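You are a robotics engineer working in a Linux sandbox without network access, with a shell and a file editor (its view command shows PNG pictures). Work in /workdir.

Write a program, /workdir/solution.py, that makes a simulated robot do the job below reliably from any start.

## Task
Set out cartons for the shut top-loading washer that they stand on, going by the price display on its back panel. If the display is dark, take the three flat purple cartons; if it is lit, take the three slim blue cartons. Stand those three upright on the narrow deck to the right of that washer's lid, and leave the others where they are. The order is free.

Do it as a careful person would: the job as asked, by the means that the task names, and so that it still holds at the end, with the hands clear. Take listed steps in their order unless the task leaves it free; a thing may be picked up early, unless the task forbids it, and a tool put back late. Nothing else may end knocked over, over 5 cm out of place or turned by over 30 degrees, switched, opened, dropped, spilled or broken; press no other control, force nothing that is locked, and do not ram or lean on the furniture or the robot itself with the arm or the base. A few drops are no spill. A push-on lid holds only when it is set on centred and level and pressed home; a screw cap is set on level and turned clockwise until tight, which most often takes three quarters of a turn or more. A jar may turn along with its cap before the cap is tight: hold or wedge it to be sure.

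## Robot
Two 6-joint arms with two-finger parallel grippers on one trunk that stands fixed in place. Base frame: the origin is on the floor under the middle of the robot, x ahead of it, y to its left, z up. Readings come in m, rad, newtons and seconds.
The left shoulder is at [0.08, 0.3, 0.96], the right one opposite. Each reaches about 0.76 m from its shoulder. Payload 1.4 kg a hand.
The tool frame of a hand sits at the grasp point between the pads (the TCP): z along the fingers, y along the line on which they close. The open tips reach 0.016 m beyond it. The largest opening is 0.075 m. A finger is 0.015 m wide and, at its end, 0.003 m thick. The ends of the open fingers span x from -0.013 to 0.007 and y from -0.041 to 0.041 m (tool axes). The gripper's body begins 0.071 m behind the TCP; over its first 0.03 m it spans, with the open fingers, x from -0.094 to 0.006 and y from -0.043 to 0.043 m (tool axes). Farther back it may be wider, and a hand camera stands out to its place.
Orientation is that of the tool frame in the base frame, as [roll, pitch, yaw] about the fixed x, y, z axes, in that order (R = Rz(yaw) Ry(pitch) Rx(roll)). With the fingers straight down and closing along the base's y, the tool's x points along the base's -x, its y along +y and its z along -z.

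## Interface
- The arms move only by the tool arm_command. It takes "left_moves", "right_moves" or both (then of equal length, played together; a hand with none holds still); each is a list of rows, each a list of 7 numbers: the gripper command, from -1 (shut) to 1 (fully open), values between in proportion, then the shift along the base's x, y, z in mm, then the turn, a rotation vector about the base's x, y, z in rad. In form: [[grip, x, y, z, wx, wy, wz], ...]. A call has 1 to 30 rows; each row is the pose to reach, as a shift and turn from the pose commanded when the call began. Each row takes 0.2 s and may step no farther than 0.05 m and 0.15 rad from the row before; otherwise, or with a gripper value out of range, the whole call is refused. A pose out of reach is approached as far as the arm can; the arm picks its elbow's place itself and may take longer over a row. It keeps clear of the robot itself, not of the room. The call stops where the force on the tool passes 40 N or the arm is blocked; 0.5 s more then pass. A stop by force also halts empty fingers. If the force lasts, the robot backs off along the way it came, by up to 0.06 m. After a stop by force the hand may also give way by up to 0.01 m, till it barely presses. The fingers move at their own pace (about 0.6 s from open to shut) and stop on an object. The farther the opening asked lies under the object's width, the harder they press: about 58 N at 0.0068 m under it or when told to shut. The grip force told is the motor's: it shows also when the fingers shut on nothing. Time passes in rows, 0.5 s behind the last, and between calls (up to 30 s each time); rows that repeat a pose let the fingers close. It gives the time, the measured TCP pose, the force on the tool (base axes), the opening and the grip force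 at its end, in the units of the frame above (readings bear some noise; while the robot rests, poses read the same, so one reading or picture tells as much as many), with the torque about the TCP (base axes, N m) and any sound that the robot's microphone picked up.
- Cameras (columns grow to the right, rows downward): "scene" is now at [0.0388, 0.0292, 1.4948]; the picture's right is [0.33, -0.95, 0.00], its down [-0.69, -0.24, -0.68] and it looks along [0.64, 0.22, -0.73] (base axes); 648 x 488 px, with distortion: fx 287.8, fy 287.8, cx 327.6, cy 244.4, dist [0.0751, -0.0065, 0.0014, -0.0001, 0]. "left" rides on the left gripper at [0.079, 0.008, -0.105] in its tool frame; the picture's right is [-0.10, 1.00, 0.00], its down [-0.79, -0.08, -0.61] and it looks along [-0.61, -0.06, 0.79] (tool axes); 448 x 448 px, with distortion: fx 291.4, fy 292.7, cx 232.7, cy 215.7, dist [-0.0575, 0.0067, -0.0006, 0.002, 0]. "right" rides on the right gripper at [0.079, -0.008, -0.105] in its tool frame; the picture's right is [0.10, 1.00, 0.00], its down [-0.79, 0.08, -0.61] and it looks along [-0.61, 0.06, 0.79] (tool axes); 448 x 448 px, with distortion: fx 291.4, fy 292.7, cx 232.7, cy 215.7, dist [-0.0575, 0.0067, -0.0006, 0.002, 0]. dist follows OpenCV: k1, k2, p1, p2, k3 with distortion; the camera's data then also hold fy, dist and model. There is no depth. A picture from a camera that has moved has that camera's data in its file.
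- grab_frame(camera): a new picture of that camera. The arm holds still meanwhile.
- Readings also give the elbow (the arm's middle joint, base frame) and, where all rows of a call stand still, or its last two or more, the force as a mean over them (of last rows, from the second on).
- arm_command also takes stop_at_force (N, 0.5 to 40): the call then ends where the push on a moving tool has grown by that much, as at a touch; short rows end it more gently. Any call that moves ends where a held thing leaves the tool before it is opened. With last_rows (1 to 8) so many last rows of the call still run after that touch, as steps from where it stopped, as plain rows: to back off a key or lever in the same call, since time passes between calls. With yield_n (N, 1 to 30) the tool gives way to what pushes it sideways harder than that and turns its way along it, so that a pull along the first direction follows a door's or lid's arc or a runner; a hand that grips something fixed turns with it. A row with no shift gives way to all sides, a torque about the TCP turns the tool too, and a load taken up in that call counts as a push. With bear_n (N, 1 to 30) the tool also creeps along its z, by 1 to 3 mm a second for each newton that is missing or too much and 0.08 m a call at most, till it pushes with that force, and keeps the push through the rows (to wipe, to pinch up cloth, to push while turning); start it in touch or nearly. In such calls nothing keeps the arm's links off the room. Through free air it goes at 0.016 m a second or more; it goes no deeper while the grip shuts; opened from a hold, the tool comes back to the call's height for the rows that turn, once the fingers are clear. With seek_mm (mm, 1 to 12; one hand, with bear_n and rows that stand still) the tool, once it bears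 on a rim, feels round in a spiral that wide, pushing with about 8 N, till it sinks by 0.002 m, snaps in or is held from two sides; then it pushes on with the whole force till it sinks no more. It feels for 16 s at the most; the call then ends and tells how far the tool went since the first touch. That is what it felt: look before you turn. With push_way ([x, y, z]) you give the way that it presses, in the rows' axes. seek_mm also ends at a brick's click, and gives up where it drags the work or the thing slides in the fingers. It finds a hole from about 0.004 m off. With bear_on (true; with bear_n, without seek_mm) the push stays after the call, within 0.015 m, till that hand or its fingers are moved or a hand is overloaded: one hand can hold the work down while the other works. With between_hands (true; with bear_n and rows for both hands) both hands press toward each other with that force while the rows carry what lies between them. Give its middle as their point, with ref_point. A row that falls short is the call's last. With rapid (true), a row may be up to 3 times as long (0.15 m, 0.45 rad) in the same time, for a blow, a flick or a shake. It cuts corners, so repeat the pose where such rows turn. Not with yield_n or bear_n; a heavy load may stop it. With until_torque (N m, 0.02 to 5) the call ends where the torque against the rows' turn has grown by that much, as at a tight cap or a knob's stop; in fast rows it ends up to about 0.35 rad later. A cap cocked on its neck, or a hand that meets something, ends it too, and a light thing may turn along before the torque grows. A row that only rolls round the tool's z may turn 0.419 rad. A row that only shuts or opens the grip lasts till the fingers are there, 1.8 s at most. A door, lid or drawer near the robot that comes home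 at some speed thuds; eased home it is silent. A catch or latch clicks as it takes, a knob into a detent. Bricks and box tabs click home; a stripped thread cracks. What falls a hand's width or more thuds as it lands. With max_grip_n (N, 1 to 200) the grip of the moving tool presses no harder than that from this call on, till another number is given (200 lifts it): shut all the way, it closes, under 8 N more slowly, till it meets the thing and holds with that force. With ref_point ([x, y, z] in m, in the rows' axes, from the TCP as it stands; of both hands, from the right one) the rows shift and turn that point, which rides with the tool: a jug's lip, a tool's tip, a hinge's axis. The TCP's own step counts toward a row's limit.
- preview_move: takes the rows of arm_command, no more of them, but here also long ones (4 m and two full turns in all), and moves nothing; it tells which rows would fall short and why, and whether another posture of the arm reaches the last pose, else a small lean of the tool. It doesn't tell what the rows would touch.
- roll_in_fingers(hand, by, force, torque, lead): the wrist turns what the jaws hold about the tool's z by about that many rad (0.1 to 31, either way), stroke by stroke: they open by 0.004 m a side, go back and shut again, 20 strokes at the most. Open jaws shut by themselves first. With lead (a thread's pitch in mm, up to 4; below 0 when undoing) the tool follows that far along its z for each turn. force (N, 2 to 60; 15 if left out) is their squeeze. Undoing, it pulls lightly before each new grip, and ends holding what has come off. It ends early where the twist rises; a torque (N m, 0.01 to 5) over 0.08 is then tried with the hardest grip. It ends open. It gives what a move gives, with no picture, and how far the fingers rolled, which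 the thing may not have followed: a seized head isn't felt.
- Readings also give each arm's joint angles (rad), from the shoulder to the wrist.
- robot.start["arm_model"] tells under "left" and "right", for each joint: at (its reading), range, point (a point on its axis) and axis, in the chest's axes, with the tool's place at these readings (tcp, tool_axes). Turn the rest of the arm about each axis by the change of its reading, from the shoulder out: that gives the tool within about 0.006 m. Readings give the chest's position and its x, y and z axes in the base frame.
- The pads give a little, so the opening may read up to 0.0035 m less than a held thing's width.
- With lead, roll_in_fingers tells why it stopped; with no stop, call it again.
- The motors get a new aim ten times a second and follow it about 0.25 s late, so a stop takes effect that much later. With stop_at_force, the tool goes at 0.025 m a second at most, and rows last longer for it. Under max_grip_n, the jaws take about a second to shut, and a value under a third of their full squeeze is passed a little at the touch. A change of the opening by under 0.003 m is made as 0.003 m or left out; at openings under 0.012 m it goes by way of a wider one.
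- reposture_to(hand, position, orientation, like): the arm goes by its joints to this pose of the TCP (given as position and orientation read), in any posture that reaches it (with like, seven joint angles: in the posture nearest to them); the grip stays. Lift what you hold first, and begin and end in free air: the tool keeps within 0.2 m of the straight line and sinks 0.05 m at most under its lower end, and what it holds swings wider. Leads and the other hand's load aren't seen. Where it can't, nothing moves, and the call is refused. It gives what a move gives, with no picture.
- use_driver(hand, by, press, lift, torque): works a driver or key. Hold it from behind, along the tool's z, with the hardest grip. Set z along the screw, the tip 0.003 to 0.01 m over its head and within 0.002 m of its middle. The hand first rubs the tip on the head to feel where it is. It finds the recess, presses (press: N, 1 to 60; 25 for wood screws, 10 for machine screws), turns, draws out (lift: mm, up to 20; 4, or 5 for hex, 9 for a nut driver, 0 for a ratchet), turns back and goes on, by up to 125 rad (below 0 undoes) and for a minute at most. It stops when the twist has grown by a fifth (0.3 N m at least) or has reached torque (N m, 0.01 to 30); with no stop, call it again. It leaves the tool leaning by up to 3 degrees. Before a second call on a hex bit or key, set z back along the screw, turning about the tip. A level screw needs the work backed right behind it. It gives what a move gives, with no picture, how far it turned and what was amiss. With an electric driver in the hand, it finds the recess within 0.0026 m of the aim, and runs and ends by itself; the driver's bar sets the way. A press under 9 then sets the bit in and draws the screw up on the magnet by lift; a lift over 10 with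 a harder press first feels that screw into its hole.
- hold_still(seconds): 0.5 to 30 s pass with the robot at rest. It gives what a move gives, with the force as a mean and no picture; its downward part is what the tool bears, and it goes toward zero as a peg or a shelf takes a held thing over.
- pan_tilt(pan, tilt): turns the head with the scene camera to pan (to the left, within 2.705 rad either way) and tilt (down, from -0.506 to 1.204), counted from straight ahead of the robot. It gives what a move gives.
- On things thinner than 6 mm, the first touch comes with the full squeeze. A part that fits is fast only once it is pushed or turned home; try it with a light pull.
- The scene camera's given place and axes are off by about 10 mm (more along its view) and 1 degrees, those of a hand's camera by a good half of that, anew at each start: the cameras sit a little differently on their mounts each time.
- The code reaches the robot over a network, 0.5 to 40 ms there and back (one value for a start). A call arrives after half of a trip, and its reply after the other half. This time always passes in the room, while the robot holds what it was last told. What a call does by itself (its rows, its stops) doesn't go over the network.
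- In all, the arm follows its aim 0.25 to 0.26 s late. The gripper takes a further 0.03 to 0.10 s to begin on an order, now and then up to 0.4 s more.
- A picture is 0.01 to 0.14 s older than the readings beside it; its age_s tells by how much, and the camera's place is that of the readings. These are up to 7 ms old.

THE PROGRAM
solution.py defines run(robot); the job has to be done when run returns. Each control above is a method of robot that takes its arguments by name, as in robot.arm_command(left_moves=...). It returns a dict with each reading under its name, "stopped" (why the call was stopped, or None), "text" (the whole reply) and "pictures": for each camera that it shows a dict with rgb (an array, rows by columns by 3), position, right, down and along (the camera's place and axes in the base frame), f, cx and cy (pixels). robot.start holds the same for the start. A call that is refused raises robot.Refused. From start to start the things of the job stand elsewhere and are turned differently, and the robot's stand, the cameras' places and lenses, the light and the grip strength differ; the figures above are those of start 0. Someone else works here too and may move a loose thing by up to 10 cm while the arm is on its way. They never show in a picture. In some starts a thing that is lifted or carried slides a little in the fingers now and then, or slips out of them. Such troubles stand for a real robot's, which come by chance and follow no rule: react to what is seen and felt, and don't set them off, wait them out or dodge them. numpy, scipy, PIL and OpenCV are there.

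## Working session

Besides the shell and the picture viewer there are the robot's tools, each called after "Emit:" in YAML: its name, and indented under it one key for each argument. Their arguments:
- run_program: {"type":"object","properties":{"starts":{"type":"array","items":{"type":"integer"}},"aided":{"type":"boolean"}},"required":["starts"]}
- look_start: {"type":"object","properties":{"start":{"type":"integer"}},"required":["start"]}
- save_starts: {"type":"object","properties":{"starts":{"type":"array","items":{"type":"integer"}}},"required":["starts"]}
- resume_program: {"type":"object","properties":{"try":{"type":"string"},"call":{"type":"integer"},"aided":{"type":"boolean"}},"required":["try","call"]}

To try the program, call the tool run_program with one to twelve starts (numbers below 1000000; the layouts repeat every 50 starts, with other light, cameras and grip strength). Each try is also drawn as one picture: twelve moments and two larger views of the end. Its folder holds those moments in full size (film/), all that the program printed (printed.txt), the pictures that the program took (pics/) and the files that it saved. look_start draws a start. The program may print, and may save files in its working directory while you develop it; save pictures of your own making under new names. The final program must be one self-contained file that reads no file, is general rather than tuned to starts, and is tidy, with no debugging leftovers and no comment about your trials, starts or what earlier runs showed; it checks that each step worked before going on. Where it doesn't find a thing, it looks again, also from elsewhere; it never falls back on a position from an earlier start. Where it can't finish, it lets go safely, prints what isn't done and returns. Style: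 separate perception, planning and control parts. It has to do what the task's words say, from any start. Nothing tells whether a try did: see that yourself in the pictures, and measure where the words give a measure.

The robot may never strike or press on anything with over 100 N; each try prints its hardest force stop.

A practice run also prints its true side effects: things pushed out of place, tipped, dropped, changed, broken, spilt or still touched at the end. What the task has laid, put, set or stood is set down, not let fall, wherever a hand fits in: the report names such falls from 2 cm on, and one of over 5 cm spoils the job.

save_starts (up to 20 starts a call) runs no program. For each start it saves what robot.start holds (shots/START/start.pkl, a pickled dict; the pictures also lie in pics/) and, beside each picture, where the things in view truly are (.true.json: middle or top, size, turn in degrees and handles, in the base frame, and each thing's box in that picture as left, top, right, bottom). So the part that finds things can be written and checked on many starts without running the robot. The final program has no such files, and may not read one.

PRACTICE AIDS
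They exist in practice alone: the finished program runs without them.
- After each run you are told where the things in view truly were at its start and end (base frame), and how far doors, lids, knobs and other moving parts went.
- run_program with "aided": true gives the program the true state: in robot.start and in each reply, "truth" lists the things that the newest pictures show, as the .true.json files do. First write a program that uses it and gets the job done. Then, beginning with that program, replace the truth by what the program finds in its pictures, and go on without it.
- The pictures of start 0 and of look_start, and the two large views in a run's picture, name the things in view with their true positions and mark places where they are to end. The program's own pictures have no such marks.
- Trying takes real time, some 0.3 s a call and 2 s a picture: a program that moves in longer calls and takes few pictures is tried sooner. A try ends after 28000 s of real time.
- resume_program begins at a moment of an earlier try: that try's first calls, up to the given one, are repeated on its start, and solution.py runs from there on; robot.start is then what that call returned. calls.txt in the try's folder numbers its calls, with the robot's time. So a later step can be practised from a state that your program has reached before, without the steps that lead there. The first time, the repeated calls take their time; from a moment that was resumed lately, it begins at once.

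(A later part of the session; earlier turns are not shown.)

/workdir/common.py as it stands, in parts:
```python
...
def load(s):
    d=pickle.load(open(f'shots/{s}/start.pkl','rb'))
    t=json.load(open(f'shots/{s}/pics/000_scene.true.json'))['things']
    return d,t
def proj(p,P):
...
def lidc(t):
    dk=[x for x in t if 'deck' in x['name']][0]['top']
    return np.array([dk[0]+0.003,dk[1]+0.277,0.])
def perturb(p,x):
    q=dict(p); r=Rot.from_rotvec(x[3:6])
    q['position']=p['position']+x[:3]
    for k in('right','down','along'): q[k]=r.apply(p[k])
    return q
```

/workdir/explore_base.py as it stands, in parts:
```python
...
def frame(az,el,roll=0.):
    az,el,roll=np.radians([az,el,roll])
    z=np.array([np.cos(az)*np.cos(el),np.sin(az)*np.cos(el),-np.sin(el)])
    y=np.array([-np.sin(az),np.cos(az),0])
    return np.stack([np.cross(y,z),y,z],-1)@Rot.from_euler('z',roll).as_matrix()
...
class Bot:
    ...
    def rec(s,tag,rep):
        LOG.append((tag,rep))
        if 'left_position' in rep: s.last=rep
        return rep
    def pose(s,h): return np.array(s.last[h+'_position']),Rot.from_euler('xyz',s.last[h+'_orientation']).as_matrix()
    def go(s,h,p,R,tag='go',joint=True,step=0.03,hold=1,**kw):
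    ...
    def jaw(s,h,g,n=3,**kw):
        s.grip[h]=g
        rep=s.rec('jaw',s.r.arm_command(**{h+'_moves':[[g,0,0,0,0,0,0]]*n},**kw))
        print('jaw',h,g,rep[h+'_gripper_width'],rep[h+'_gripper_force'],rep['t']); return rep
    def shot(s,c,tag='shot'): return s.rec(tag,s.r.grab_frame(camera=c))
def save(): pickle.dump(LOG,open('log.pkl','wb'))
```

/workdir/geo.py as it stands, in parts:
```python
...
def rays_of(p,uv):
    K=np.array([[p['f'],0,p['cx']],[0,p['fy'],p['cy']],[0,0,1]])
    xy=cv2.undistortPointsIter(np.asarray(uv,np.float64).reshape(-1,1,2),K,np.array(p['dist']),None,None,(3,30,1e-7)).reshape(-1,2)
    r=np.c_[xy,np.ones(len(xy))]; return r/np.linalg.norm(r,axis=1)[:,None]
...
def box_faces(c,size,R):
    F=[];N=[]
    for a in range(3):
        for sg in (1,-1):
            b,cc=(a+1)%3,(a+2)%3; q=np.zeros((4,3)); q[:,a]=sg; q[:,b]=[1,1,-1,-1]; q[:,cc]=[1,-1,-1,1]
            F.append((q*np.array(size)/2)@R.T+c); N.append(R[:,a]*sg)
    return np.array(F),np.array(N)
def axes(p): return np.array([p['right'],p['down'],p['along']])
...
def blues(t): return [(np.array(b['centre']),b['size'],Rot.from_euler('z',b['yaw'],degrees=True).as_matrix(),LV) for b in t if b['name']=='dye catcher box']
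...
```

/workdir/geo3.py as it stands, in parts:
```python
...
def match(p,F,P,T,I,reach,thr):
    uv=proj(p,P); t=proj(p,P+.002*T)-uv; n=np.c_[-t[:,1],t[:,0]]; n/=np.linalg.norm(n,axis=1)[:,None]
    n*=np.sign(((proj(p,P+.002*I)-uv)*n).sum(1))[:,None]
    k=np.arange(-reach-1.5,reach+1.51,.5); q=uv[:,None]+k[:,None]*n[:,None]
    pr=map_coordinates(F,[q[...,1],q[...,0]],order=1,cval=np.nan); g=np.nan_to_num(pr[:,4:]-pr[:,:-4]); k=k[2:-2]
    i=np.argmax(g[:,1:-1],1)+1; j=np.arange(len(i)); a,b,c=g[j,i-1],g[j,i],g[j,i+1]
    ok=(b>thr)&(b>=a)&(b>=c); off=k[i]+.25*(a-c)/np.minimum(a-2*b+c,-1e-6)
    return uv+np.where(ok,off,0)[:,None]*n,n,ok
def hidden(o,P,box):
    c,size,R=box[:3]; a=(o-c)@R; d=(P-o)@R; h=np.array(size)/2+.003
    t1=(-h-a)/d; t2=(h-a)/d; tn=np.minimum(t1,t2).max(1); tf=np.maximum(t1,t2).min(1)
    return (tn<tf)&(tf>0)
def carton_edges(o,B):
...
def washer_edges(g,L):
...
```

View /workdir/w/a.png

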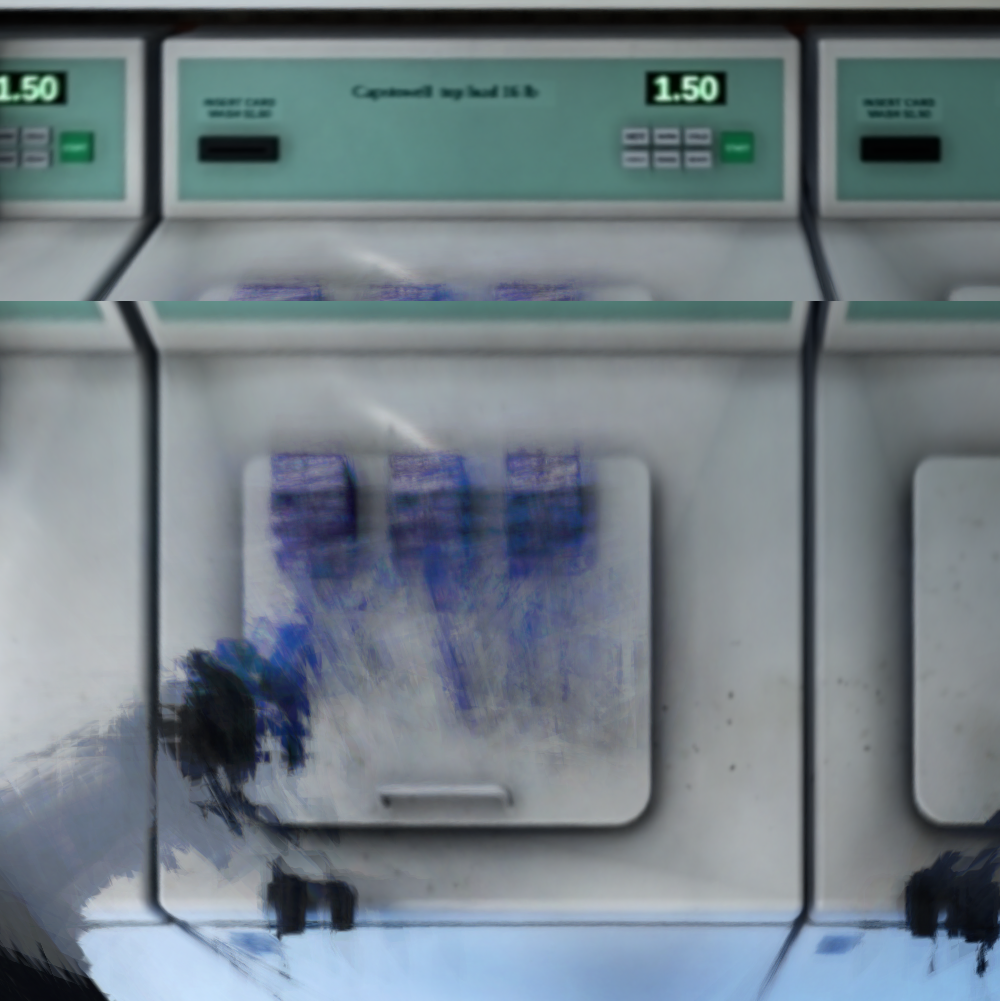

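```bash
cd /workdir; export OMP_NUM_THREADS=1; cat > handerr.py <<'E'
from geo3 import *
import sys
g,C=pickle.load(open('w/cam1.pkl','rb'))
def fitcam(p,L,B,x0=None):
    rgb=p['rgb'].astype(np.float32); 
    flat=rgb[:200].reshape(-1,3); sat=(flat.max(1)-flat.min(1))/(flat.max(1)+1); sel=(sat<.2)&(flat.mean(1)>70); w=np.median(flat[sel],0)
    n=cv2.GaussianBlur(rgb/w,(0,0),1.); r,gg,b=n[...,0],n[...,1],n[...,2]
    blue=np.clip(np.minimum(b-r,2*(b-gg)),0,1); green=np.clip(np.minimum(gg-r,(gg-r)+(gg-b)),0,.3)
    dark=cv2.dilate((n.max(2)<.4).astype(np.uint8),np.ones((5,5)))>0
    x=np.zeros(6) if x0 is None else x0
    for reach in (30,25,16,10,6,4,3,3):
        q=perturb(p,x); A,Bq=washer_edges(g,L); Cc=carton_edges(q['position'],B)
        def front(E):
            c=(E[0]-q['position'])@axes(q).T; k=(c[:,2]>.03)&(abs(c[:,0])<c[:,2])&(abs(c[:,1])<c[:,2]); return [e[k] for e in E]
        A=front(A); Cc=front(Cc)
        k=np.ones(len(A[0]),bool)
        for b_ in B: k&=~hidden(q['position'],A[0],b_)
        A=[a[k] for a in A]
        M=[match(q,green,*A,reach,.08),match(q,blue,*Cc,reach,.15)]
        uv,nn=np.vstack([m[0] for m in M]),np.vstack([m[1] for m in M]); ok=np.concatenate([m[2] for m in M])
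        ui=np.clip(uv.round().astype(int),0,447); ok&=~dark[ui[:,1],ui[:,0]]
        P=np.vstack([A[0],Cc[0]])
        f=lambda z:np.r_[((proj(perturb(p,z),P)-uv)*nn).sum(1)[ok],z[:3]/.02,z[3:]/.1]
        res=least_squares(f,x,loss='cauchy',f_scale=reach/4,x_scale=.01); x=res.x
    return x,ok.sum(),np.median(abs(res.fun)),uv[ok]
if __name__=='__main__':
  T=[]
  def show(r,h,t):
    p=r['pictures'][h]; x,n,e,uv=fitcam(p,lidc(t),blues(t))
    R=Rot.from_euler('xyz',last[h+'_orientation']).as_matrix(); tcp=np.array(last[h+'_position'])
    tcp2=Rot.from_rotvec(x[3:]).apply(tcp-p['position'])+p['position']+x[:3]
    print(h,tcp,'cam',(x[:3]*1000).round(1),'tcp',((tcp2-tcp)*1000).round(1),'rot',np.degrees(x[3:]).round(1),'rot tool',np.degrees(R.T@x[3:]).round(1),n,e.round(2))
    im=p['rgb'].copy()
    for u in uv: cv2.circle(im,tuple(u.round().astype(int)),2,(255,255,0),-1)
    T.append(im)
  LOG=pickle.load(open(sys.argv[1]+'/log.pkl','rb')); d,t=load(int(sys.argv[1].split('start')[-1])%50)
  for tag,r in LOG[1:]:
    if 'left_position' in r: last=r
    for h in ('left','right'):
        if h in r['pictures']: show(r,h,t)
  while len(T)%4: T.append(T[0]*0)
  cv2.imwrite('w/a.png',np.vstack([np.hstack(T[i:i+4]) for i in range(0,len(T),4)])[:,:,::-1])
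E
python3 handerr.py runs/005_start0
```

```text
left [0.4992 0.0987 1.1422] cam [ 1.3 -5.5  0.3] tcp [ 1.2 -4.4 -3.9] rot [1.1 1.5 0.4] rot tool [-0.4  1.8 -0.2] 145 0.13
left [0.5498 0.2027 1.1699] cam [ 1.2 -3.2 -4.5] tcp [ 0.8 -1.5 -7.2] rot [0.6 1.2 0.7] rot tool [1.2 0.9 0.2] 176 0.15
left [0.5488 0.1997 1.1748] cam [ 1.2 -4.8  2.1] tcp [ 1.7 -4.  -1.4] rot [0.3 1.5 0.4] rot tool [-0.5  1.5  0.1] 121 0.11
left [0.5506 0.2002 1.1655] cam [ 5.8  1.5 -1.3] tcp [ 4.3  1.9 -3.8] rot [-0.1  1.4  0.3] rot tool [-1.4 -0.2 -0.2] 114 0.19
left [0.5009 0.2506 1.1646] cam [4.  2.3 1.4] tcp [3.5 3.  0.3] rot [0.2 0.8 0.5] rot tool [-0.8  0.4  0.4] 84 0.18
left [0.6501 0.1987 1.1676] cam [-0.7  6.   3.9] tcp [ 0.4  5.1 -0.7] rot [ 0.   2.2 -0.4] rot tool [ 0.5  2.1 -0.2] 56 0.13
left [0.6502 0.1994 1.1682] cam [-0.1  2.5  4.1] tcp [ 1.3  2.2 -0.6] rot [-0.   2.2 -0.1] rot tool [ 0.3  2.2 -0.3] 56 0.1
left [0.6505 0.199  1.1681] cam [-0.2  3.2  4.2] tcp [ 1.2  2.9 -0.5] rot [-0.   2.2 -0.1] rot tool [ 0.3  2.2 -0.4] 56 0.09
```

```bash
cd /workdir; export OMP_NUM_THREADS=1; cat > fing.py <<'E'
from geo3 import *
def mount(h):
    sg=1 if h=='left' else -1; X=[]
    for s in range(60):
        d,t=load(s); p=d['pictures'][h]; R=Rot.from_euler('xyz',d[h+'_orientation']).as_matrix()
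        X.append(np.vstack([R.T@(p['position']-d[h+'_position']),axes(p)@R]))
    X=np.array(X); q=dict(p); q['position'],q['right'],q['down'],q['along']=X.mean(0)
    return q,X.std(0)
if __name__=='__main__':
  T=[]
  for h in('left','right'):
    q,sd=mount(h); print(h,q['position'],axes(q),sd.max())
    tips=[]
    for s in range(60):
        d,t=load(s); im=d['pictures'][h]['rgb']
        if d[h+'_position'][2]>1: continue
        m=(cv2.GaussianBlur(im,(0,0),.7).max(2)<95); o=[]
        for a,b in((110,230),(250,370)):
            v,u=np.nonzero(m[150:235,a:b]); k=v<=v.min()+1; o+=[u[k].mean()+a,v.min()+150]
        tips.append(o)
    print(np.median(tips,0),np.std(tips,0),len(tips))
    for x in(-.003,0,.004,.007): print(x,proj(q,[[x,-.039,.016],[x,.039,.016]]).ravel())
E
python3 fing.py;  python3 - <<'E'
import pickle,numpy as np,cv2
L=pickle.load(open('runs/005_start0/log.pkl','rb'))
H=[r['pictures']['left']['rgb'] for t,r in L if 'left' in r['pictures']]
g=lambda M:(255*(M/255.)**0.5).astype(np.uint8)[:,:,::-1]
cv2.imwrite('w/a.png',g(cv2.resize(np.hstack([np.median(H[1:7],0)[148:],H[8][148:]]),None,fx=2,fy=2,interpolation=cv2.INTER_LINEAR)))
E
```

```text
left [ 0.0793  0.0077 -0.1046] [[-0.0974  0.9952 -0.0001]
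 [-0.7871 -0.0771 -0.6121]
 [-0.6091 -0.0596  0.7908]] 0.0012307581830985036
[156.4167 191.5    320.25   172.5   ] [ 5.3887  7.7066 22.1237 13.8598] 42
-0.003 [157.4859 205.0639 311.877  192.4917]
0 [155.9894 200.2391 312.285  187.3412]
0.004 [153.9411 193.6204 312.8413 180.269 ]
0.007 [152.3639 188.512  313.2679 174.8052]
right [ 0.0809 -0.0076 -0.1044] [[ 0.0976  0.9952  0.0001]
 [-0.7871  0.0772 -0.612 ]
 [-0.6091  0.0597  0.7908]] 0.0011852668684206097
[153.9091 178.     310.9725 150.    ] [17.4443  9.0838 24.9863 11.5468] 42
-0.003 [153.6835 195.2631 307.2219 207.6374]
0 [153.2823 190.1866 308.7125 202.8594]
0.004 [152.7365 183.2168 310.754  196.3049]
0.007 [152.3188 177.8329 312.3269 191.246 ]
```

View /workdir/w/a.png

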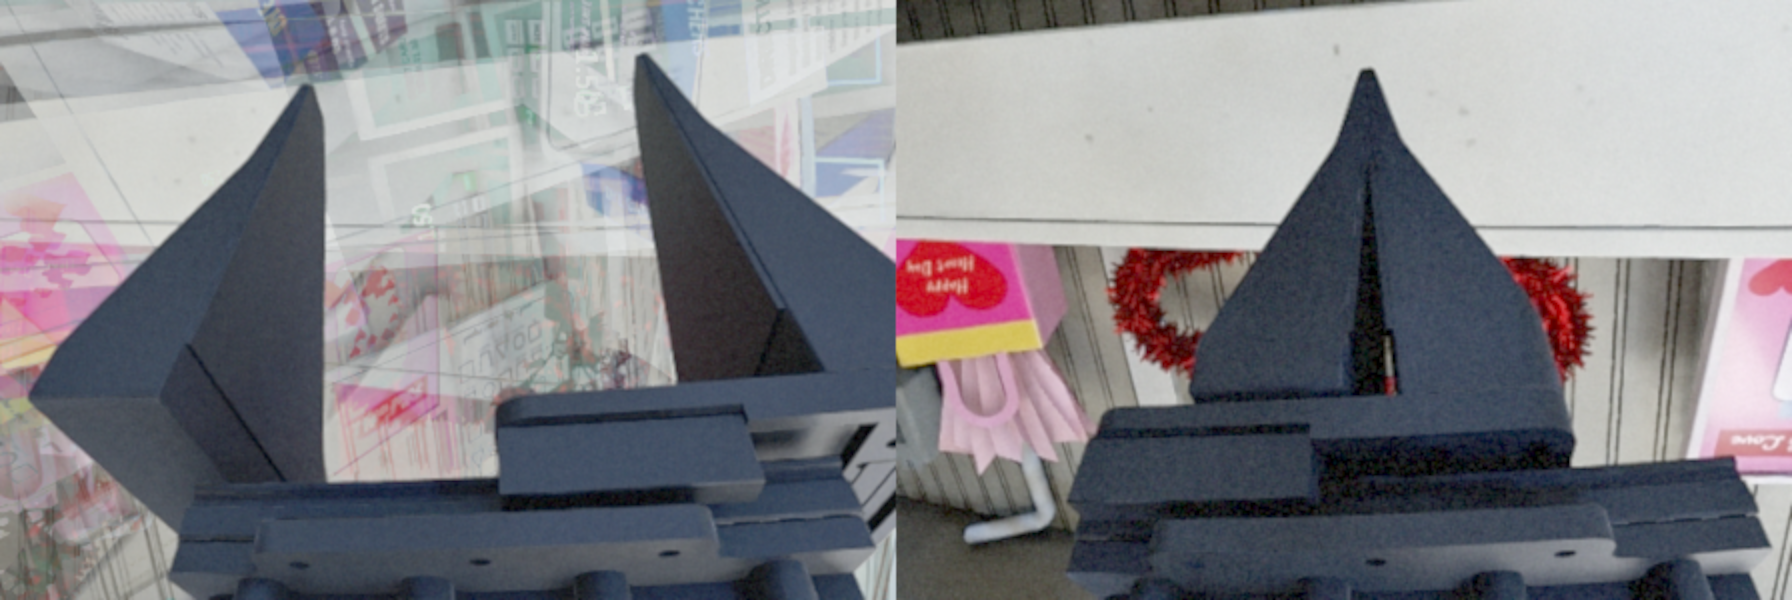

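```bash
cd /workdir; export OMP_NUM_THREADS=1; cat > fing2.py <<'E'
from fing import *
def back(q,uv,axis,val,x=np.zeros(6)):
    q=perturb(q,x); r=rays_of(q,[uv])[0]@axes(q); return q['position']+r*(val-q['position'][axis])/r[axis]
q,_=mount('left')
f=lambda x: np.r_[(proj(perturb(q,np.r_[x,0,0,0]),[[.007,-.039,.016],[.007,.039,.016]]).ravel()-[152.5,190.5,321,175.5])]
x0=np.r_[least_squares(f,np.zeros(3),x_scale=.001).x,0,0,0]; print(x0)
for uv,a,v in [((162,212),1,-.0375),((161,386),1,-.04),((121,232),0,.006),((28,322),0,.004),((318,198),1,.0375),((338,337),1,.04),((357,213),0,.006),((445,275),0,.005),((15,347),0,.004),((80,347),0,.004)]: print(uv,back(q,uv,a,v,x0))
def fedges(g,hw=.0375):
    S=[]
    for sg in(1,-1):
        P=lambda x,y,z:(x,sg*(hw+y),z)
        S+=[seg(P(g[0],0,0.005),P(g[1],.002,-.045),(0,sg,0),14),seg(P(.006,g[2],-.012),P(.005,g[3],-.048),(0,-sg,0),14),
            seg(P(.007,g[4],.016),P(.006,g[5],-.006),(0,-sg,0),5),seg(P(g[6],0,.016),P(g[6],.002,.016),(-1,0,0),3)]
    return cat(S)
g=np.array([-.010,-.045,.008,.022,.003,.006,.007]); D=[]
for h in('left','right'):
    q,_=mount(h)
    for s in range(60):
        d,t=load(s); p=d['pictures'][h]; R=Rot.from_euler('xyz',d[h+'_orientation']).as_matrix()
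        qq=dict(p); qq['position']=R.T@(p['position']-d[h+'_position']); qq['right'],qq['down'],qq['along']=axes(p)@R
        F=-np.log(cv2.GaussianBlur(p['rgb'].astype(np.float32),(0,0),1).max(2)+40)
        D.append(dict(p=qq,F=F,x=np.zeros(6),h=h,s=s))
for it,reach in enumerate((25,16,10,6,4,3,3,2,2)):
    H=np.zeros((len(g),len(g))); rhs=np.zeros(len(g)); st=[]
    for e in D:
        uv,n,ok=match(perturb(e['p'],e['x']),e['F'],*fedges(g),reach,.15)
        f=lambda z:((proj(perturb(e['p'],z[:6]),fedges(z[6:])[0])-uv)*n).sum(1)[ok]
        z=np.r_[e['x'],g]; r=f(z); J=np.array([(f(z+1e-5*d)-r)/1e-5 for d in np.eye(len(z))]).T
        w=1/(1+(r/(reach/4))**2); Hh=J.T@(J*w[:,None]); b=-J.T@(w*r)
        pri=np.r_[[1/.004**2]*3,[1/.006**2]*3]; Hh[:6,:6]+=np.diag(pri); b[:6]-=pri*e['x']
        Hi=np.linalg.inv(Hh[:6,:6]); H+=Hh[6:,6:]-Hh[6:,:6]@Hi@Hh[:6,6:]; rhs+=b[6:]-Hh[6:,:6]@Hi@b[:6]; e['back']=(Hi,b[:6],Hh[:6,6:]); st.append((np.median(abs(r)),ok.mean()))
    dg=np.linalg.solve(H+np.eye(len(g))*1e3,rhs)*(it>1); g+=dg
    for e in D: Hi,b,Hx=e['back']; e['x']+=Hi@(b-Hx@dg)
    X=np.array([e['x'] for e in D])*np.r_[[1000]*3,[57.3]*3]
    print(g,np.mean(st,0),np.min(st,0)[1]); print('  ',X.mean(0),X.std(0))
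print(X[:60].mean(0),X[60:].mean(0),abs(X).max(0))
E
python3 fing2.py
```

```text
[-0.0026 -0.0021  0.0058  0.      0.      0.    ]
(162, 212) [-0.0057 -0.0375  0.0156]
(161, 386) [-0.0579 -0.04   -0.0444]
(121, 232) [ 0.006  -0.046  -0.0119]
(28, 322) [ 0.004  -0.0655 -0.0501]
(318, 198) [-0.0024  0.0375  0.0122]
(338, 337) [-0.0461  0.04   -0.0318]
(357, 213) [ 0.006   0.0462 -0.0113]
(445, 275) [ 0.005   0.0624 -0.0427]
(15, 347) [ 0.004  -0.065  -0.0584]
(80, 347) [ 0.004  -0.0444 -0.0587]
[-0.01  -0.045  0.008  0.022  0.003  0.006  0.007] [7.3428 0.8862] 0.6388888888888888
   [-0.6801 -0.3642 -6.3452  0.0763  1.0271 -0.0641] [3.9526 2.381  4.4376 0.667  0.9338 0.6127]
[-0.01  -0.045  0.008  0.022  0.003  0.006  0.007] [1.6174 0.8992] 0.5555555555555556
   [ 0.0087 -0.6379 -8.0581 -0.0414  0.8979 -0.0663] [4.4451 2.8423 5.0859 0.4734 0.7706 0.4499]
[-0.0147 -0.0551  0.007   0.0231  0.001   0.0056  0.0062] [0.8354 0.8781] 0.5138888888888888
   [-0.9747 -0.5217 -0.2392 -0.0671 -0.0023  0.0166] [4.5751 3.2014 5.5295 0.271  0.408  0.2326]
[-0.0156 -0.057   0.0071  0.0232  0.0009  0.0059  0.0054] [0.5563 0.8919] 0.5
   [-1.2373 -0.4897  0.0484 -0.0623  0.0021  0.0289] [4.7608 3.3394 5.6318 0.2644 0.2165 0.1677]
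[-0.0156 -0.0571  0.007   0.0232  0.0008  0.0058  0.0052] [0.1373 0.8884] 0.5
   [-1.2918 -0.4986 -0.0112 -0.0625  0.002   0.026 ] [4.7876 3.3508 5.663  0.2622 0.2182 0.1701]
[-0.0156 -0.0571  0.0069  0.0231  0.0008  0.0058  0.0052] [0.1285 0.8883] 0.4861111111111111
   [-1.3145 -0.49   -0.03   -0.0587  0.0006  0.0284] [4.785  3.3481 5.6611 0.2562 0.2124 0.1648]
[-0.0156 -0.0571  0.0069  0.0231  0.0008  0.0058  0.0052] [0.1291 0.8889] 0.4861111111111111
   [-1.3207 -0.4891 -0.0304 -0.0572  0.0004  0.0286] [4.7846 3.3483 5.6571 0.2554 0.2112 0.1637]
[-0.0156 -0.0571  0.0069  0.0231  0.0008  0.0058  0.0051] [0.1298 0.8887] 0.4722222222222222
   [-1.3195 -0.4819 -0.0322 -0.0532 -0.0021  0.0309] [4.7736 3.3409 5.6285 0.2456 0.1932 0.1525]
[-0.0156 -0.0571  0.0069  0.0231  0.0008  0.0058  0.0052] [0.1277 0.8888] 0.4583333333333333
   [-1.3061 -0.4869 -0.0277 -0.0526 -0.0023  0.0306] [4.7695 3.3421 5.5972 0.2437 0.1876 0.1493]
[-0.0735 -0.6522  0.1305  0.0256  0.0032  0.0415] [-2.5388 -0.3215 -0.1858 -0.1308 -0.0077  0.0198] [12.9005 10.4349 15.3146  0.7249  0.5046  0.4321]
```

```bash
cd /workdir; cp explore_base.py solution.py; cat >> solution.py <<'E'
def run(robot):
    b=Bot(robot); h='left'
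    def rel(d,n=1,hold=1,**kw):
        p0,R0=b.pose(h)
        rows=[[b.grip[h],*[float(v)*(i+1)/n for v in d],0,0,0] for i in range(n)]; rows+=[rows[-1]]*hold
        rep=b.rec('rel',robot.arm_command(left_moves=rows,**kw)); p1,R1=b.pose(h)
        print('rel',d,'got',(1000*(p1-p0)).round(1),np.degrees(Rot.from_matrix(R1@R0.T).as_rotvec()).round(1),rep['stopped'],rep['left_force'],rep['left_gripper_width'],rep['left_gripper_force'],rep['t'])
        return rep
    def truth(tag):
        rep=b.shot('scene',tag); b.shot('left',tag)
        print(tag,[(t['centre'],t['yaw'],t['tilt']) for t in rep['truth']['things' ] if 'dye' in t['name']] if isinstance(rep['truth'],dict) else [(t['centre'],t['yaw'],t['tilt']) for t in rep['truth'] if 'dye' in t['name']])
    try:
        b.go('left',[0.30,0.30,1.0],frame(0,90),joint=False)
        b.go('left',[0.40,0.30,1.15],frame(0,60))
        b.go('left',[0.35,0.05,1.22],frame(-80,10)); b.shot('scene','hull')
        b.go('left',[0.38,0.05,1.22],frame(-60,10,-90)); b.shot('scene','hull')
        b.go('left',[0.38,0.05,1.22],frame(-60,10,90)); b.shot('scene','hull')
        b.go('left',[0.5,0.30,1.18],frame(15,35))
        for i in range(3): rel([0,0,0])
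        for d in ([0,0,-3],[0,0,-3],[0,0,-3],[0,0,-3],[0,0,3],[0,0,3],[0,0,3],[0,0,3],[0,0,3],[0,3,0],[0,3,0],[0,-3,0],[0,-3,0],[0,-3,0],[3,0,0],[3,0,0],[-3,0,0],[-3,0,0],[-3,0,0]): rel(d)
        rel([0,0,-30],3); rel([0,0,0]); rel([0,0,30],3); rel([0,0,0]); rel([0,0,-30],10); rel([0,0,30],10)
        R=frame(15,35); u=np.array([np.cos(np.radians(15)),np.sin(np.radians(15)),0]); g=np.array([0.598,0.33,1.024])-0.02*u
        b.go('left',g-0.07*R[:,2],R,joint=False,step=0.02); b.go('left',g-0.07*R[:,2],R,joint=False); truth('pre')
        b.go('left',g,R,joint=False,step=0.015); b.go('left',g,R,joint=False); truth('at')
        for f in (8,15,25):
            b.jaw('left',-1.,n=1,max_grip_n=f); rel([0,0,0],hold=3); truth('shut%d'%f)
            rel([0,0,40],4); truth('up')
            rel([0,-30,0],2); rel([0,30,0],2); rel([0,0,-25],3); truth('near')
            rel([0,0,-30],10,stop_at_force=5); truth('down')
            b.jaw('left',0.8,n=1); truth('open')
        b.go('left',g-0.07*R[:,2],R,joint=False,step=0.02); truth('end')
    finally: save()
E
```

```text
(no output)
```

Emit:
run_program:
  starts: [0]
  aided: true

```text
start 0: the program crashed; ended at 12 s after 7 calls; force stops 0; side effects: none; picture: runs/006_start0/film.png
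truly, at the start (base frame, m): dye catcher box middle [0.51, 0.064, 0.984], turned 108.0 degrees; washer five deck top [0.605, -0.07, 0.908], turned -90.0 degrees; dye catcher box middle [0.587, 0.212, 0.984], turned 108.0 degrees; dye catcher box middle [0.598, 0.33, 0.984], turned -165.0 degrees; washer five lid middle [0.608, 0.207, 0.915], turned to -0.0 degrees (shut 0.0, open 99.0); washer six lid middle [0.608, -0.451, 0.915], turned to -0.0 degrees (shut 0.0, open 99.0); dryer sheet box middle [0.746, 0.33, 0.932], turned -90.0 degrees; dryer sheet box middle [0.746, 0.22, 0.932], turned -90.0 degrees
truly, at the end (base frame, m): dye catcher box middle [0.51, 0.064, 0.984], turned 108.0 degrees; washer five deck top [0.605, -0.07, 0.908], turned -90.0 degrees; dye catcher box middle [0.587, 0.212, 0.984], turned 108.0 degrees; dye catcher box middle [0.598, 0.33, 0.984], turned -165.0 degrees; washer six lid middle [0.608, -0.451, 0.915], turned to -0.0 degrees (shut 0.0, open 99.0); washer five lid middle [0.608, 0.207, 0.915], turned to -0.0 degrees (shut 0.0, open 99.0)
truly, parts that move: washer five lid turns from 0 (shut) to 99 (open) degrees: -0 at the start, -0 to -0 on the way, -0 at the end; washer six lid turns from 0 (shut) to 99 (open) degrees: -0 at the start, -0 to -0 on the way, -0 at the end
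go left n 4 t 1.6 stop None err mm [-0.7 -1.1 -6.5] deg [ 0.3  0.7 -0.3] F [-1.1, -0.6, -2.2] D 0.385 []
go left n 7 t 3.7 stop None err mm [-1.5  3.8  7.6] deg [-0.2 -1.   0.5] F [-1.9, -1.8, -3.2] D 0.483 []
go left n 17 t 7.9 stop None err mm [ 6.2 -3.2 -2.2] deg [ 0.6  0.5 -0. ] F [3.2, -0.8, 4.0] D 0.404 []
go left n 17 t 12.0 stop None err mm [-4.5 -1.6  0.5] deg [ 0.2 -0.4 -0.5] F [1.4, -0.2, 2.5] D 0.364 []
Traceback (most recent call last):
  File "solution.py", line 86, in run
    b.go('left',[0.38,0.05,1.22],frame(-60,10,90)); b.shot('scene','hull')
    ~~~~^^^^^^^^^^^^^^^^^^^^^^^^^^^^^^^^^^^^^^^^^^
  File "solution.py", line 60, in go
    rep=s.rec(tag,s.r.arm_command(**{h+'_moves':[[float(v) for v in r] for r in rows]},**kw))
                  ~~~~~~~~~~~~~~~^^^^^^^^^^^^^^^^^^^^^^^^^^^^^^^^^^^^^^^^^^^^^^^^^^^^^^^^^^^
Refused: the rows must be a list of 1 to 30 entries
```

```bash
cd /workdir; sed -i "s/        b.go('left',\[0.38,0.05,1.22\],frame(-60,10,90))/        b.go('left',[0.38,0.05,1.22],frame(-60,10,0)); b.go('left',[0.38,0.05,1.22],frame(-60,10,90))/" solution.py; grep -n "10,90" solution.py
```

```text
86:        b.go('left',[0.38,0.05,1.22],frame(-60,10,0)); b.go('left',[0.38,0.05,1.22],frame(-60,10,90)); b.shot('scene','hull')
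```

Emit:
run_program:
  starts: [0]
  aided: true

```text
start 0: the program ran to its end; ended at 100 s after 103 calls; force stops 0; side effects: none; picture: runs/007_start0/film.png
truly, at the start (base frame, m): dye catcher box middle [0.51, 0.064, 0.984], turned 108.0 degrees; washer five deck top [0.605, -0.07, 0.908], turned -90.0 degrees; dye catcher box middle [0.587, 0.212, 0.984], turned 108.0 degrees; dye catcher box middle [0.598, 0.33, 0.984], turned -165.0 degrees; washer five lid middle [0.608, 0.207, 0.915], turned to -0.0 degrees (shut 0.0, open 99.0); washer six lid middle [0.608, -0.451, 0.915], turned to -0.0 degrees (shut 0.0, open 99.0); dryer sheet box middle [0.746, 0.33, 0.932], turned -90.0 degrees; dryer sheet box middle [0.746, 0.22, 0.932], turned -90.0 degrees
truly, at the end (base frame, m): dye catcher box middle [0.51, 0.064, 0.984], turned 108.0 degrees; washer five deck top [0.605, -0.07, 0.908], turned -90.0 degrees; dye catcher box middle [0.587, 0.212, 0.984], turned 107.0 degrees; dye catcher box middle [0.589, 0.326, 0.984], turned -164.0 degrees; washer five lid middle [0.608, 0.207, 0.915], turned to -0.0 degrees (shut 0.0, open 99.0); dryer sheet box middle [0.746, 0.33, 0.932], turned -90.0 degrees; dryer sheet box middle [0.746, 0.22, 0.932], turned -90.0 degrees; dryer sheet box middle [0.746, 0.11, 0.932], turned -90.0 degrees; washer six lid middle [0.608, -0.451, 0.915], turned to -0.0 degrees (shut 0.0, open 99.0)
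truly, parts that move: washer five lid turns from 0 (shut) to 99 (open) degrees: -0 at the start, -0 to -0 on the way, -0 at the end; washer six lid turns from 0 (shut) to 99 (open) degrees: -0 at the start, -0 to -0 on the way, -0 at the end; washer four start button slides from 0 (shut) to 2 (open) mm: -0 at the start, -0 to -0 on the way, -0 at the end; washer four heavy button slides from 0 (shut) to 2 (open) mm: -0 at the start, -0 to -0 on the way, -0 at the end; washer five gentle button slides from 0 (shut) to 2 (open) mm: -0 at the start, -0 to -0 on the way, -0 at the end; washer five hot button slides from 0 (shut) to 2 (open) mm: -0 at the start, -0 to -0 on the way, -0 at the end; washer four cold button slides from 0 (shut) to 2 (open) mm: -0 at the start, -0 to -0 on the way, -0 at the end
.212, 0.984], 108.0, 0), ([0.595, 0.328, 1.018], -165.0, 1)]
rel [0, -30, 0] got [  0.2 -29.7   5.5] [ 0.  -0.5 -0.5] None [-5.1, 1.6, -3.4] 0.0342 14.0 82.2
rel [0, 30, 0] got [ 0.6 31.2  0.3] [-0.   0.2  0.7] None [-0.7, -0.6, -0.9] 0.0342 14.0 83.4
rel [0, 0, -25] got [ -0.6  -0.3 -30.1] [ 0.   0.7 -0. ] None [4.5, -0.6, 1.4] 0.0342 14.4 84.7
near [([0.51, 0.064, 0.984], 108.0, 0), ([0.587, 0.212, 0.984], 108.0, 0), ([0.596, 0.33, 0.994], -164.0, 1)]
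rel [0, 0, -30] got [-4.1 -0.9 -7.6] [ 0.   1.4 -0.1] stopped in row 2 (left hand): the force on the tool changed by as much as was asked; the commanded pose now lies on the row's line, as far along as the tool got [-1.0, 0.6, -1.4] 0.0342 13.8 85.7
down [([0.51, 0.064, 0.984], 108.0, 0), ([0.587, 0.212, 0.984], 108.0, 0), ([0.591, 0.33, 0.986], -164.0, 3)]
jaw left 0.8 0.0672 0.1 86.7
open [([0.51, 0.064, 0.984], 108.0, 0), ([0.587, 0.212, 0.984], 108.0, 0), ([0.588, 0.33, 0.984], -163.0, 0)]
jaw left -1.0 0.0339 20.6 89.3
rel [0, 0, 0] got [ 0.  -0.4  0.1] [ 0.1  0.  -0. ] None [0.8, -0.8, 0.3] 0.0339 20.8 90.6
shut25 [([0.51, 0.064, 0.984], 108.0, 0), ([0.587, 0.212, 0.984], 107.0, 0), ([0.588, 0.329, 0.984], -163.0, 1)]
rel [0, 0, 40] got [-2.5  0.2 39.4] [-0.   0.3  0. ] None [-6.2, 0.3, -3.0] 0.0339 20.1 92.2
up [([0.51, 0.064, 0.984], 108.0, 0), ([0.587, 0.212, 0.984], 107.0, 0), ([0.585, 0.329, 1.024], -163.0, 1)]
rel [0, -30, 0] got [ -0.2 -30.9  -0.7] [-0.2  0.1 -0.6] None [-5.3, 0.4, -4.9] 0.0339 21.0 93.4
rel [0, 30, 0] got [-0.3 29.5  0.2] [0.  0.4 0.6] None [0.0, -0.8, -0.9] 0.0339 20.7 94.6
rel [0, 0, -25] got [  2.1  -0.1 -26.2] [-0.   0.1  0.1] None [3.7, -1.5, 1.0] 0.0339 20.3 95.9
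near [([0.51, 0.064, 0.984], 108.0, 0), ([0.587, 0.212, 0.984], 107.0, 0), ([0.586, 0.326, 0.989], -164.0, 2)]
rel [0, 0, -30] got [ 3.1 -0.2 -5.1] [-0.  -1.2 -0. ] stopped in row 5 (left hand): the force on the tool changed by as much as was asked; the commanded pose now lies on the row's line, as far along as the tool got [-0.1, -0.1, -1.3] 0.0339 20.6 97.5
down [([0.51, 0.064, 0.984], 108.0, 0), ([0.587, 0.212, 0.984], 107.0, 0), ([0.59, 0.326, 0.985], -164.0, 1)]
jaw left 0.8 0.0678 0.1 98.5
open [([0.51, 0.064, 0.984], 108.0, 0), ([0.587, 0.212, 0.984], 107.0, 0), ([0.589, 0.326, 0.984], -164.0, 0)]
go left n 4 t 100.1 stop None err mm [3.8 1.6 0.3] deg [ 0.4 -0.1 -0.5] F [3.5, 0.6, 2.0] D 0.393 []
end [([0.51, 0.064, 0.984], 108.0, 0), ([0.587, 0.212, 0.984], 107.0, 0), ([0.589, 0.326, 0.984], -164.0, 0)]
```

```bash
cd /workdir; sed -n '8,62p' runs/007_start0/printed.txt | cut -c1-150 | sed 's/(\[0.51, 0.064, 0.984\], 108.0, 0), (\[0.587, 0.212, 0.984\], 108.0, 0), //'; cat > hull.py <<'E'
from geo3 import *
g,C=pickle.load(open('w/cam1.pkl','rb'))
LOG=pickle.load(open('runs/007_start0/log.pkl','rb'))
T=[];H=[]
def wire(im,p,P,lo,hi,k,o,col):
    F,N=box_faces((np.array(lo)+hi)/2,np.array(hi)-lo,np.eye(3))
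    for q in F: cv2.polylines(im,[(((proj(p,q@P[1].T+P[0])-o)+.5)*k).round().astype(np.int32)],True,col,1)
for tag,r in LOG:
    if 'left_position' in r: last=r
    if tag=='hull':
        p=perturb(r['pictures']['scene'],C[0]); P=(np.array(last['left_position']),Rot.from_euler('xyz',last['left_orientation']).as_matrix())
        o=proj(p,P[0]+P[1]@[-0.01,0,-.08])[0].round().astype(int)-[107,100]; k=3
        im=cv2.resize((255*(p['rgb'][o[1]:o[1]+200,o[0]:o[0]+214]/255.)**.55).astype(np.uint8),None,fx=k,fy=k,interpolation=cv2.INTER_CUBIC)
        wire(im,p,P,[-.094,-.043,-.101],[.006,.043,-.071],k,o,(255,255,0))
        wire(im,p,P,[.079,-.002,-.127],[.101,.02,-.105],k,o,(255,0,0))
        wire(im,p,P,[-.013,-.041,0],[.007,.041,.016],k,o,(0,255,0))
        T.append(im)
    if tag in('pre','at','shut8','up') and 'left' in r['pictures']: H.append(r['pictures']['left']['rgb'])
T=np.hstack(T); H=np.hstack(H[:4]); H=np.pad(H,((0,0),(0,T.shape[1]-H.shape[1]),(0,0)))
cv2.imwrite('w/a.png',np.vstack([T,H])[:,:,::-1])
E
python3 hull.py
```

```text
rel [0, 0, 0] got [0.  0.  0.1] [ 0.1  0.  -0. ] None [-4.0, -0.8, -3.8] 0.0749 0.1 26.5
rel [0, 0, 0] got [0. 0. 0.] [0. 0. 0.] None [-3.7, 0.7, -4.3] 0.0749 0.0 27.4
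rel [0, 0, 0] got [0. 0. 0.] [0. 0. 0.] None [-3.4, 0.5, -4.7] 0.0749 0.1 28.3
rel [0, 0, -3] got [ 0.1 -0.3 -2.6] [ 0.   0.2 -0. ] None [1.0, 0.0, 2.6] 0.0749 0.1 29.3
rel [0, 0, -3] got [ 0.7  0.5 -7.6] [ 0.   0.8 -0. ] None [2.6, -0.6, 1.8] 0.0749 0.0 30.2
rel [0, 0, -3] got [ 1.  -0.3 -4.4] [ 0.   0.2 -0. ] None [3.8, 0.1, 4.4] 0.0749 0.1 31.1
rel [0, 0, -3] got [ 0.5 -0.2 -2.2] [0. 0. 0.] None [4.6, -1.2, 4.0] 0.0749 0.1 32.1
rel [0, 0, 3] got [0.1 0.1 0. ] [0. 0. 0.] None [0.2, -0.2, -2.2] 0.0749 0.2 33.0
rel [0, 0, 3] got [-0.3  0.6  5. ] [-0.  -0.5  0.1] None [-1.5, -0.2, -3.2] 0.0749 0.1 34.0
rel [0, 0, 3] got [-1.6 -0.1  6.9] [ 0.  -0.5  0. ] None [-3.8, 0.1, -3.6] 0.0749 0.1 34.9
rel [0, 0, 3] got [-0.2  0.2  4.6] [-0.1 -0.3 -0. ] None [-4.7, 0.3, -4.0] 0.0749 0.0 35.8
rel [0, 0, 3] got [-0.2  0.4  2.3] [-0.   0.1  0. ] None [-3.0, -0.2, -4.2] 0.0749 0.0 36.8
rel [0, 3, 0] got [0.3 3.5 0.2] [ 0.  -0.1  0.5] None [-2.5, -0.6, -1.1] 0.0749 0.0 37.7
rel [0, 3, 0] got [-0.4  4.   0. ] [-0.   0.1  0.3] None [-2.7, 0.4, -4.3] 0.0749 0.1 38.6
rel [0, -3, 0] got [ 0.2 -2.  -0.2] [-0.   0.1 -0.2] None [-0.8, 0.0, -0.7] 0.0749 0.1 39.6
rel [0, -3, 0] got [-0.4 -3.2 -0.2] [ 0.   0.1 -0.2] None [-2.8, 0.3, -3.4] 0.0749 0.0 40.5
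rel [0, -3, 0] got [-0.1 -3.1  0.2] [-0.1 -0.  -0.2] None [-1.8, 1.3, -2.1] 0.0749 0.1 41.5
rel [3, 0, 0] got [ 2.9 -0.4 -0.1] [ 0.  -0.1 -0. ] None [-3.4, 1.2, -5.4] 0.0749 0.1 42.4
rel [3, 0, 0] got [3.7 0.  0.2] [-0.  -0.   0.1] None [-4.2, 2.3, -4.4] 0.0749 0.1 43.3
rel [-3, 0, 0] got [-0.1 -0.5  0.2] [0. 0. 0.] None [1.8, 0.7, 1.4] 0.0749 0.0 44.3
rel [-3, 0, 0] got [-1.8  0.4 -2.7] [0.1 0.4 0.1] None [4.4, -0.4, 4.0] 0.0749 0.0 45.2
rel [-3, 0, 0] got [-3.2 -0.1  1.5] [-0.  -0.1 -0.1] None [3.7, 0.3, 3.1] 0.0749 0.1 46.2
rel [0, 0, -30] got [ -2.8   0.2 -33.1] [ 0.1  0.8 -0. ] None [4.6, 0.0, 3.6] 0.0749 0.0 47.5
rel [0, 0, 0] got [0. 0. 0.] [0. 0. 0.] None [5.1, 0.6, 3.3] 0.0749 0.1 48.4
rel [0, 0, 30] got [-1.8  0.  33.9] [-0.1 -1.   0. ] None [-4.6, 1.1, -4.3] 0.0749 0.1 49.8
rel [0, 0, 0] got [0. 0. 0.] [0. 0. 0.] None [-2.1, 2.4, -4.8] 0.0749 0.1 50.7
rel [0, 0, -30] got [  1.8  -0.7 -33.3] [ 0.1  1.  -0. ] None [3.2, 0.5, 2.8] 0.0749 0.1 53.5
rel [0, 0, 30] got [-2.2  0.5 33. ] [-0.2 -1.2  0. ] None [-3.4, 0.9, -4.8] 0.0749 0.0 56.2
go left n 7 t 58.3 stop None err mm [ 1.1 -1.   4.7] deg [0.1 0.  0.3] F [0.3, -0.8, 1.8] D 0.393 []
go left n 1 t 59.3 stop None err mm [ 0.3  0.5 -3.4] deg [-0.1  0.4  0.2] F [1.8, -1.1, 1.3] D 0.393 []
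pre [([0.598, 0.33, 0.984], -165.0, 0)]
go left n 5 t 61.1 stop None err mm [-4.5 -1.1 -1. ] deg [-0.   0.6 -0.1] F [-4.2, -0.9, -1.9] D 0.409 []
go left n 1 t 62.0 stop None err mm [ 2.3 -0.   2.5] deg [ 0.1 -0.6 -0.3] F [1.3, -0.6, 0.7] D 0.409 []
at [([0.598, 0.33, 0.984], -165.0, 0)]
jaw left -1.0 0.0346 8.2 65.6
rel [0, 0, 0] got [0. 0. 0.] [0. 0. 0.] None [-2.5, -0.8, 0.0] 0.0346 8.3 67.0
shut8 [([0.599, 0.328, 0.984], -165.0, 0)]
rel [0, 0, 40] got [-2.1  0.3 34.6] [-0.   0.7  0. ] None [-5.4, -1.1, -3.7] 0.0346 8.4 68.6
up [([0.596, 0.328, 1.018], -165.0, 1)]
rel [0, -30, 0] got [  1.2 -28.1  -2.1] [-0.1  0.3 -0.5] None [-4.5, 0.0, -2.9] 0.0346 8.3 69.8
rel [0, 30, 0] got [-0.2 28.4 -0.4] [0.  0.3 0.7] None [-1.9, 0.4, -0.5] 0.0346 8.1 70.9
rel [0, 0, -25] got [  0.7  -0.3 -24.3] [-0.1  0.2 -0.1] None [1.6, -0.5, 1.8] 0.0346 8.7 72.3
near [([0.597, 0.328, 0.991], -165.0, 1)]
rel [0, 0, -30] got [ 2.3  0.  -7.1] [ 0.  -0.8 -0. ] stopped in row 5 (left hand): the force on the tool changed by as much as was asked; the command
down [([0.6, 0.328, 0.984], -165.0, 0)]
jaw left 0.8 0.0675 0.0 74.8
open [([0.6, 0.328, 0.984], -165.0, 0)]
jaw left -1.0 0.0342 13.8 78.0
rel [0, 0, 0] got [0. 0. 0.] [0. 0. 0.] None [2.3, -0.5, -0.1] 0.0342 13.9 79.4
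shut15 [([0.6, 0.328, 0.984], -165.0, 0)]
rel [0, 0, 40] got [-3.4  0.  34.7] [ 0.   0.8 -0.1] None [-2.8, 0.6, -3.1] 0.0342 14.2 81.0
up [([0.595, 0.328, 1.018], -165.0, 1)]
rel [0, -30, 0] got [  0.2 -29.7   5.5] [ 0.  -0.5 -0.5] None [-5.1, 1.6, -3.4] 0.0342 14.0 82.2
rel [0, 30, 0] got [ 0.6 31.2  0.3] [-0.   0.2  0.7] None [-0.7, -0.6, -0.9] 0.0342 14.0 83.4
rel [0, 0, -25] got [ -0.6  -0.3 -30.1] [ 0.   0.7 -0. ] None [4.5, -0.6, 1.4] 0.0342 14.4 84.7
```

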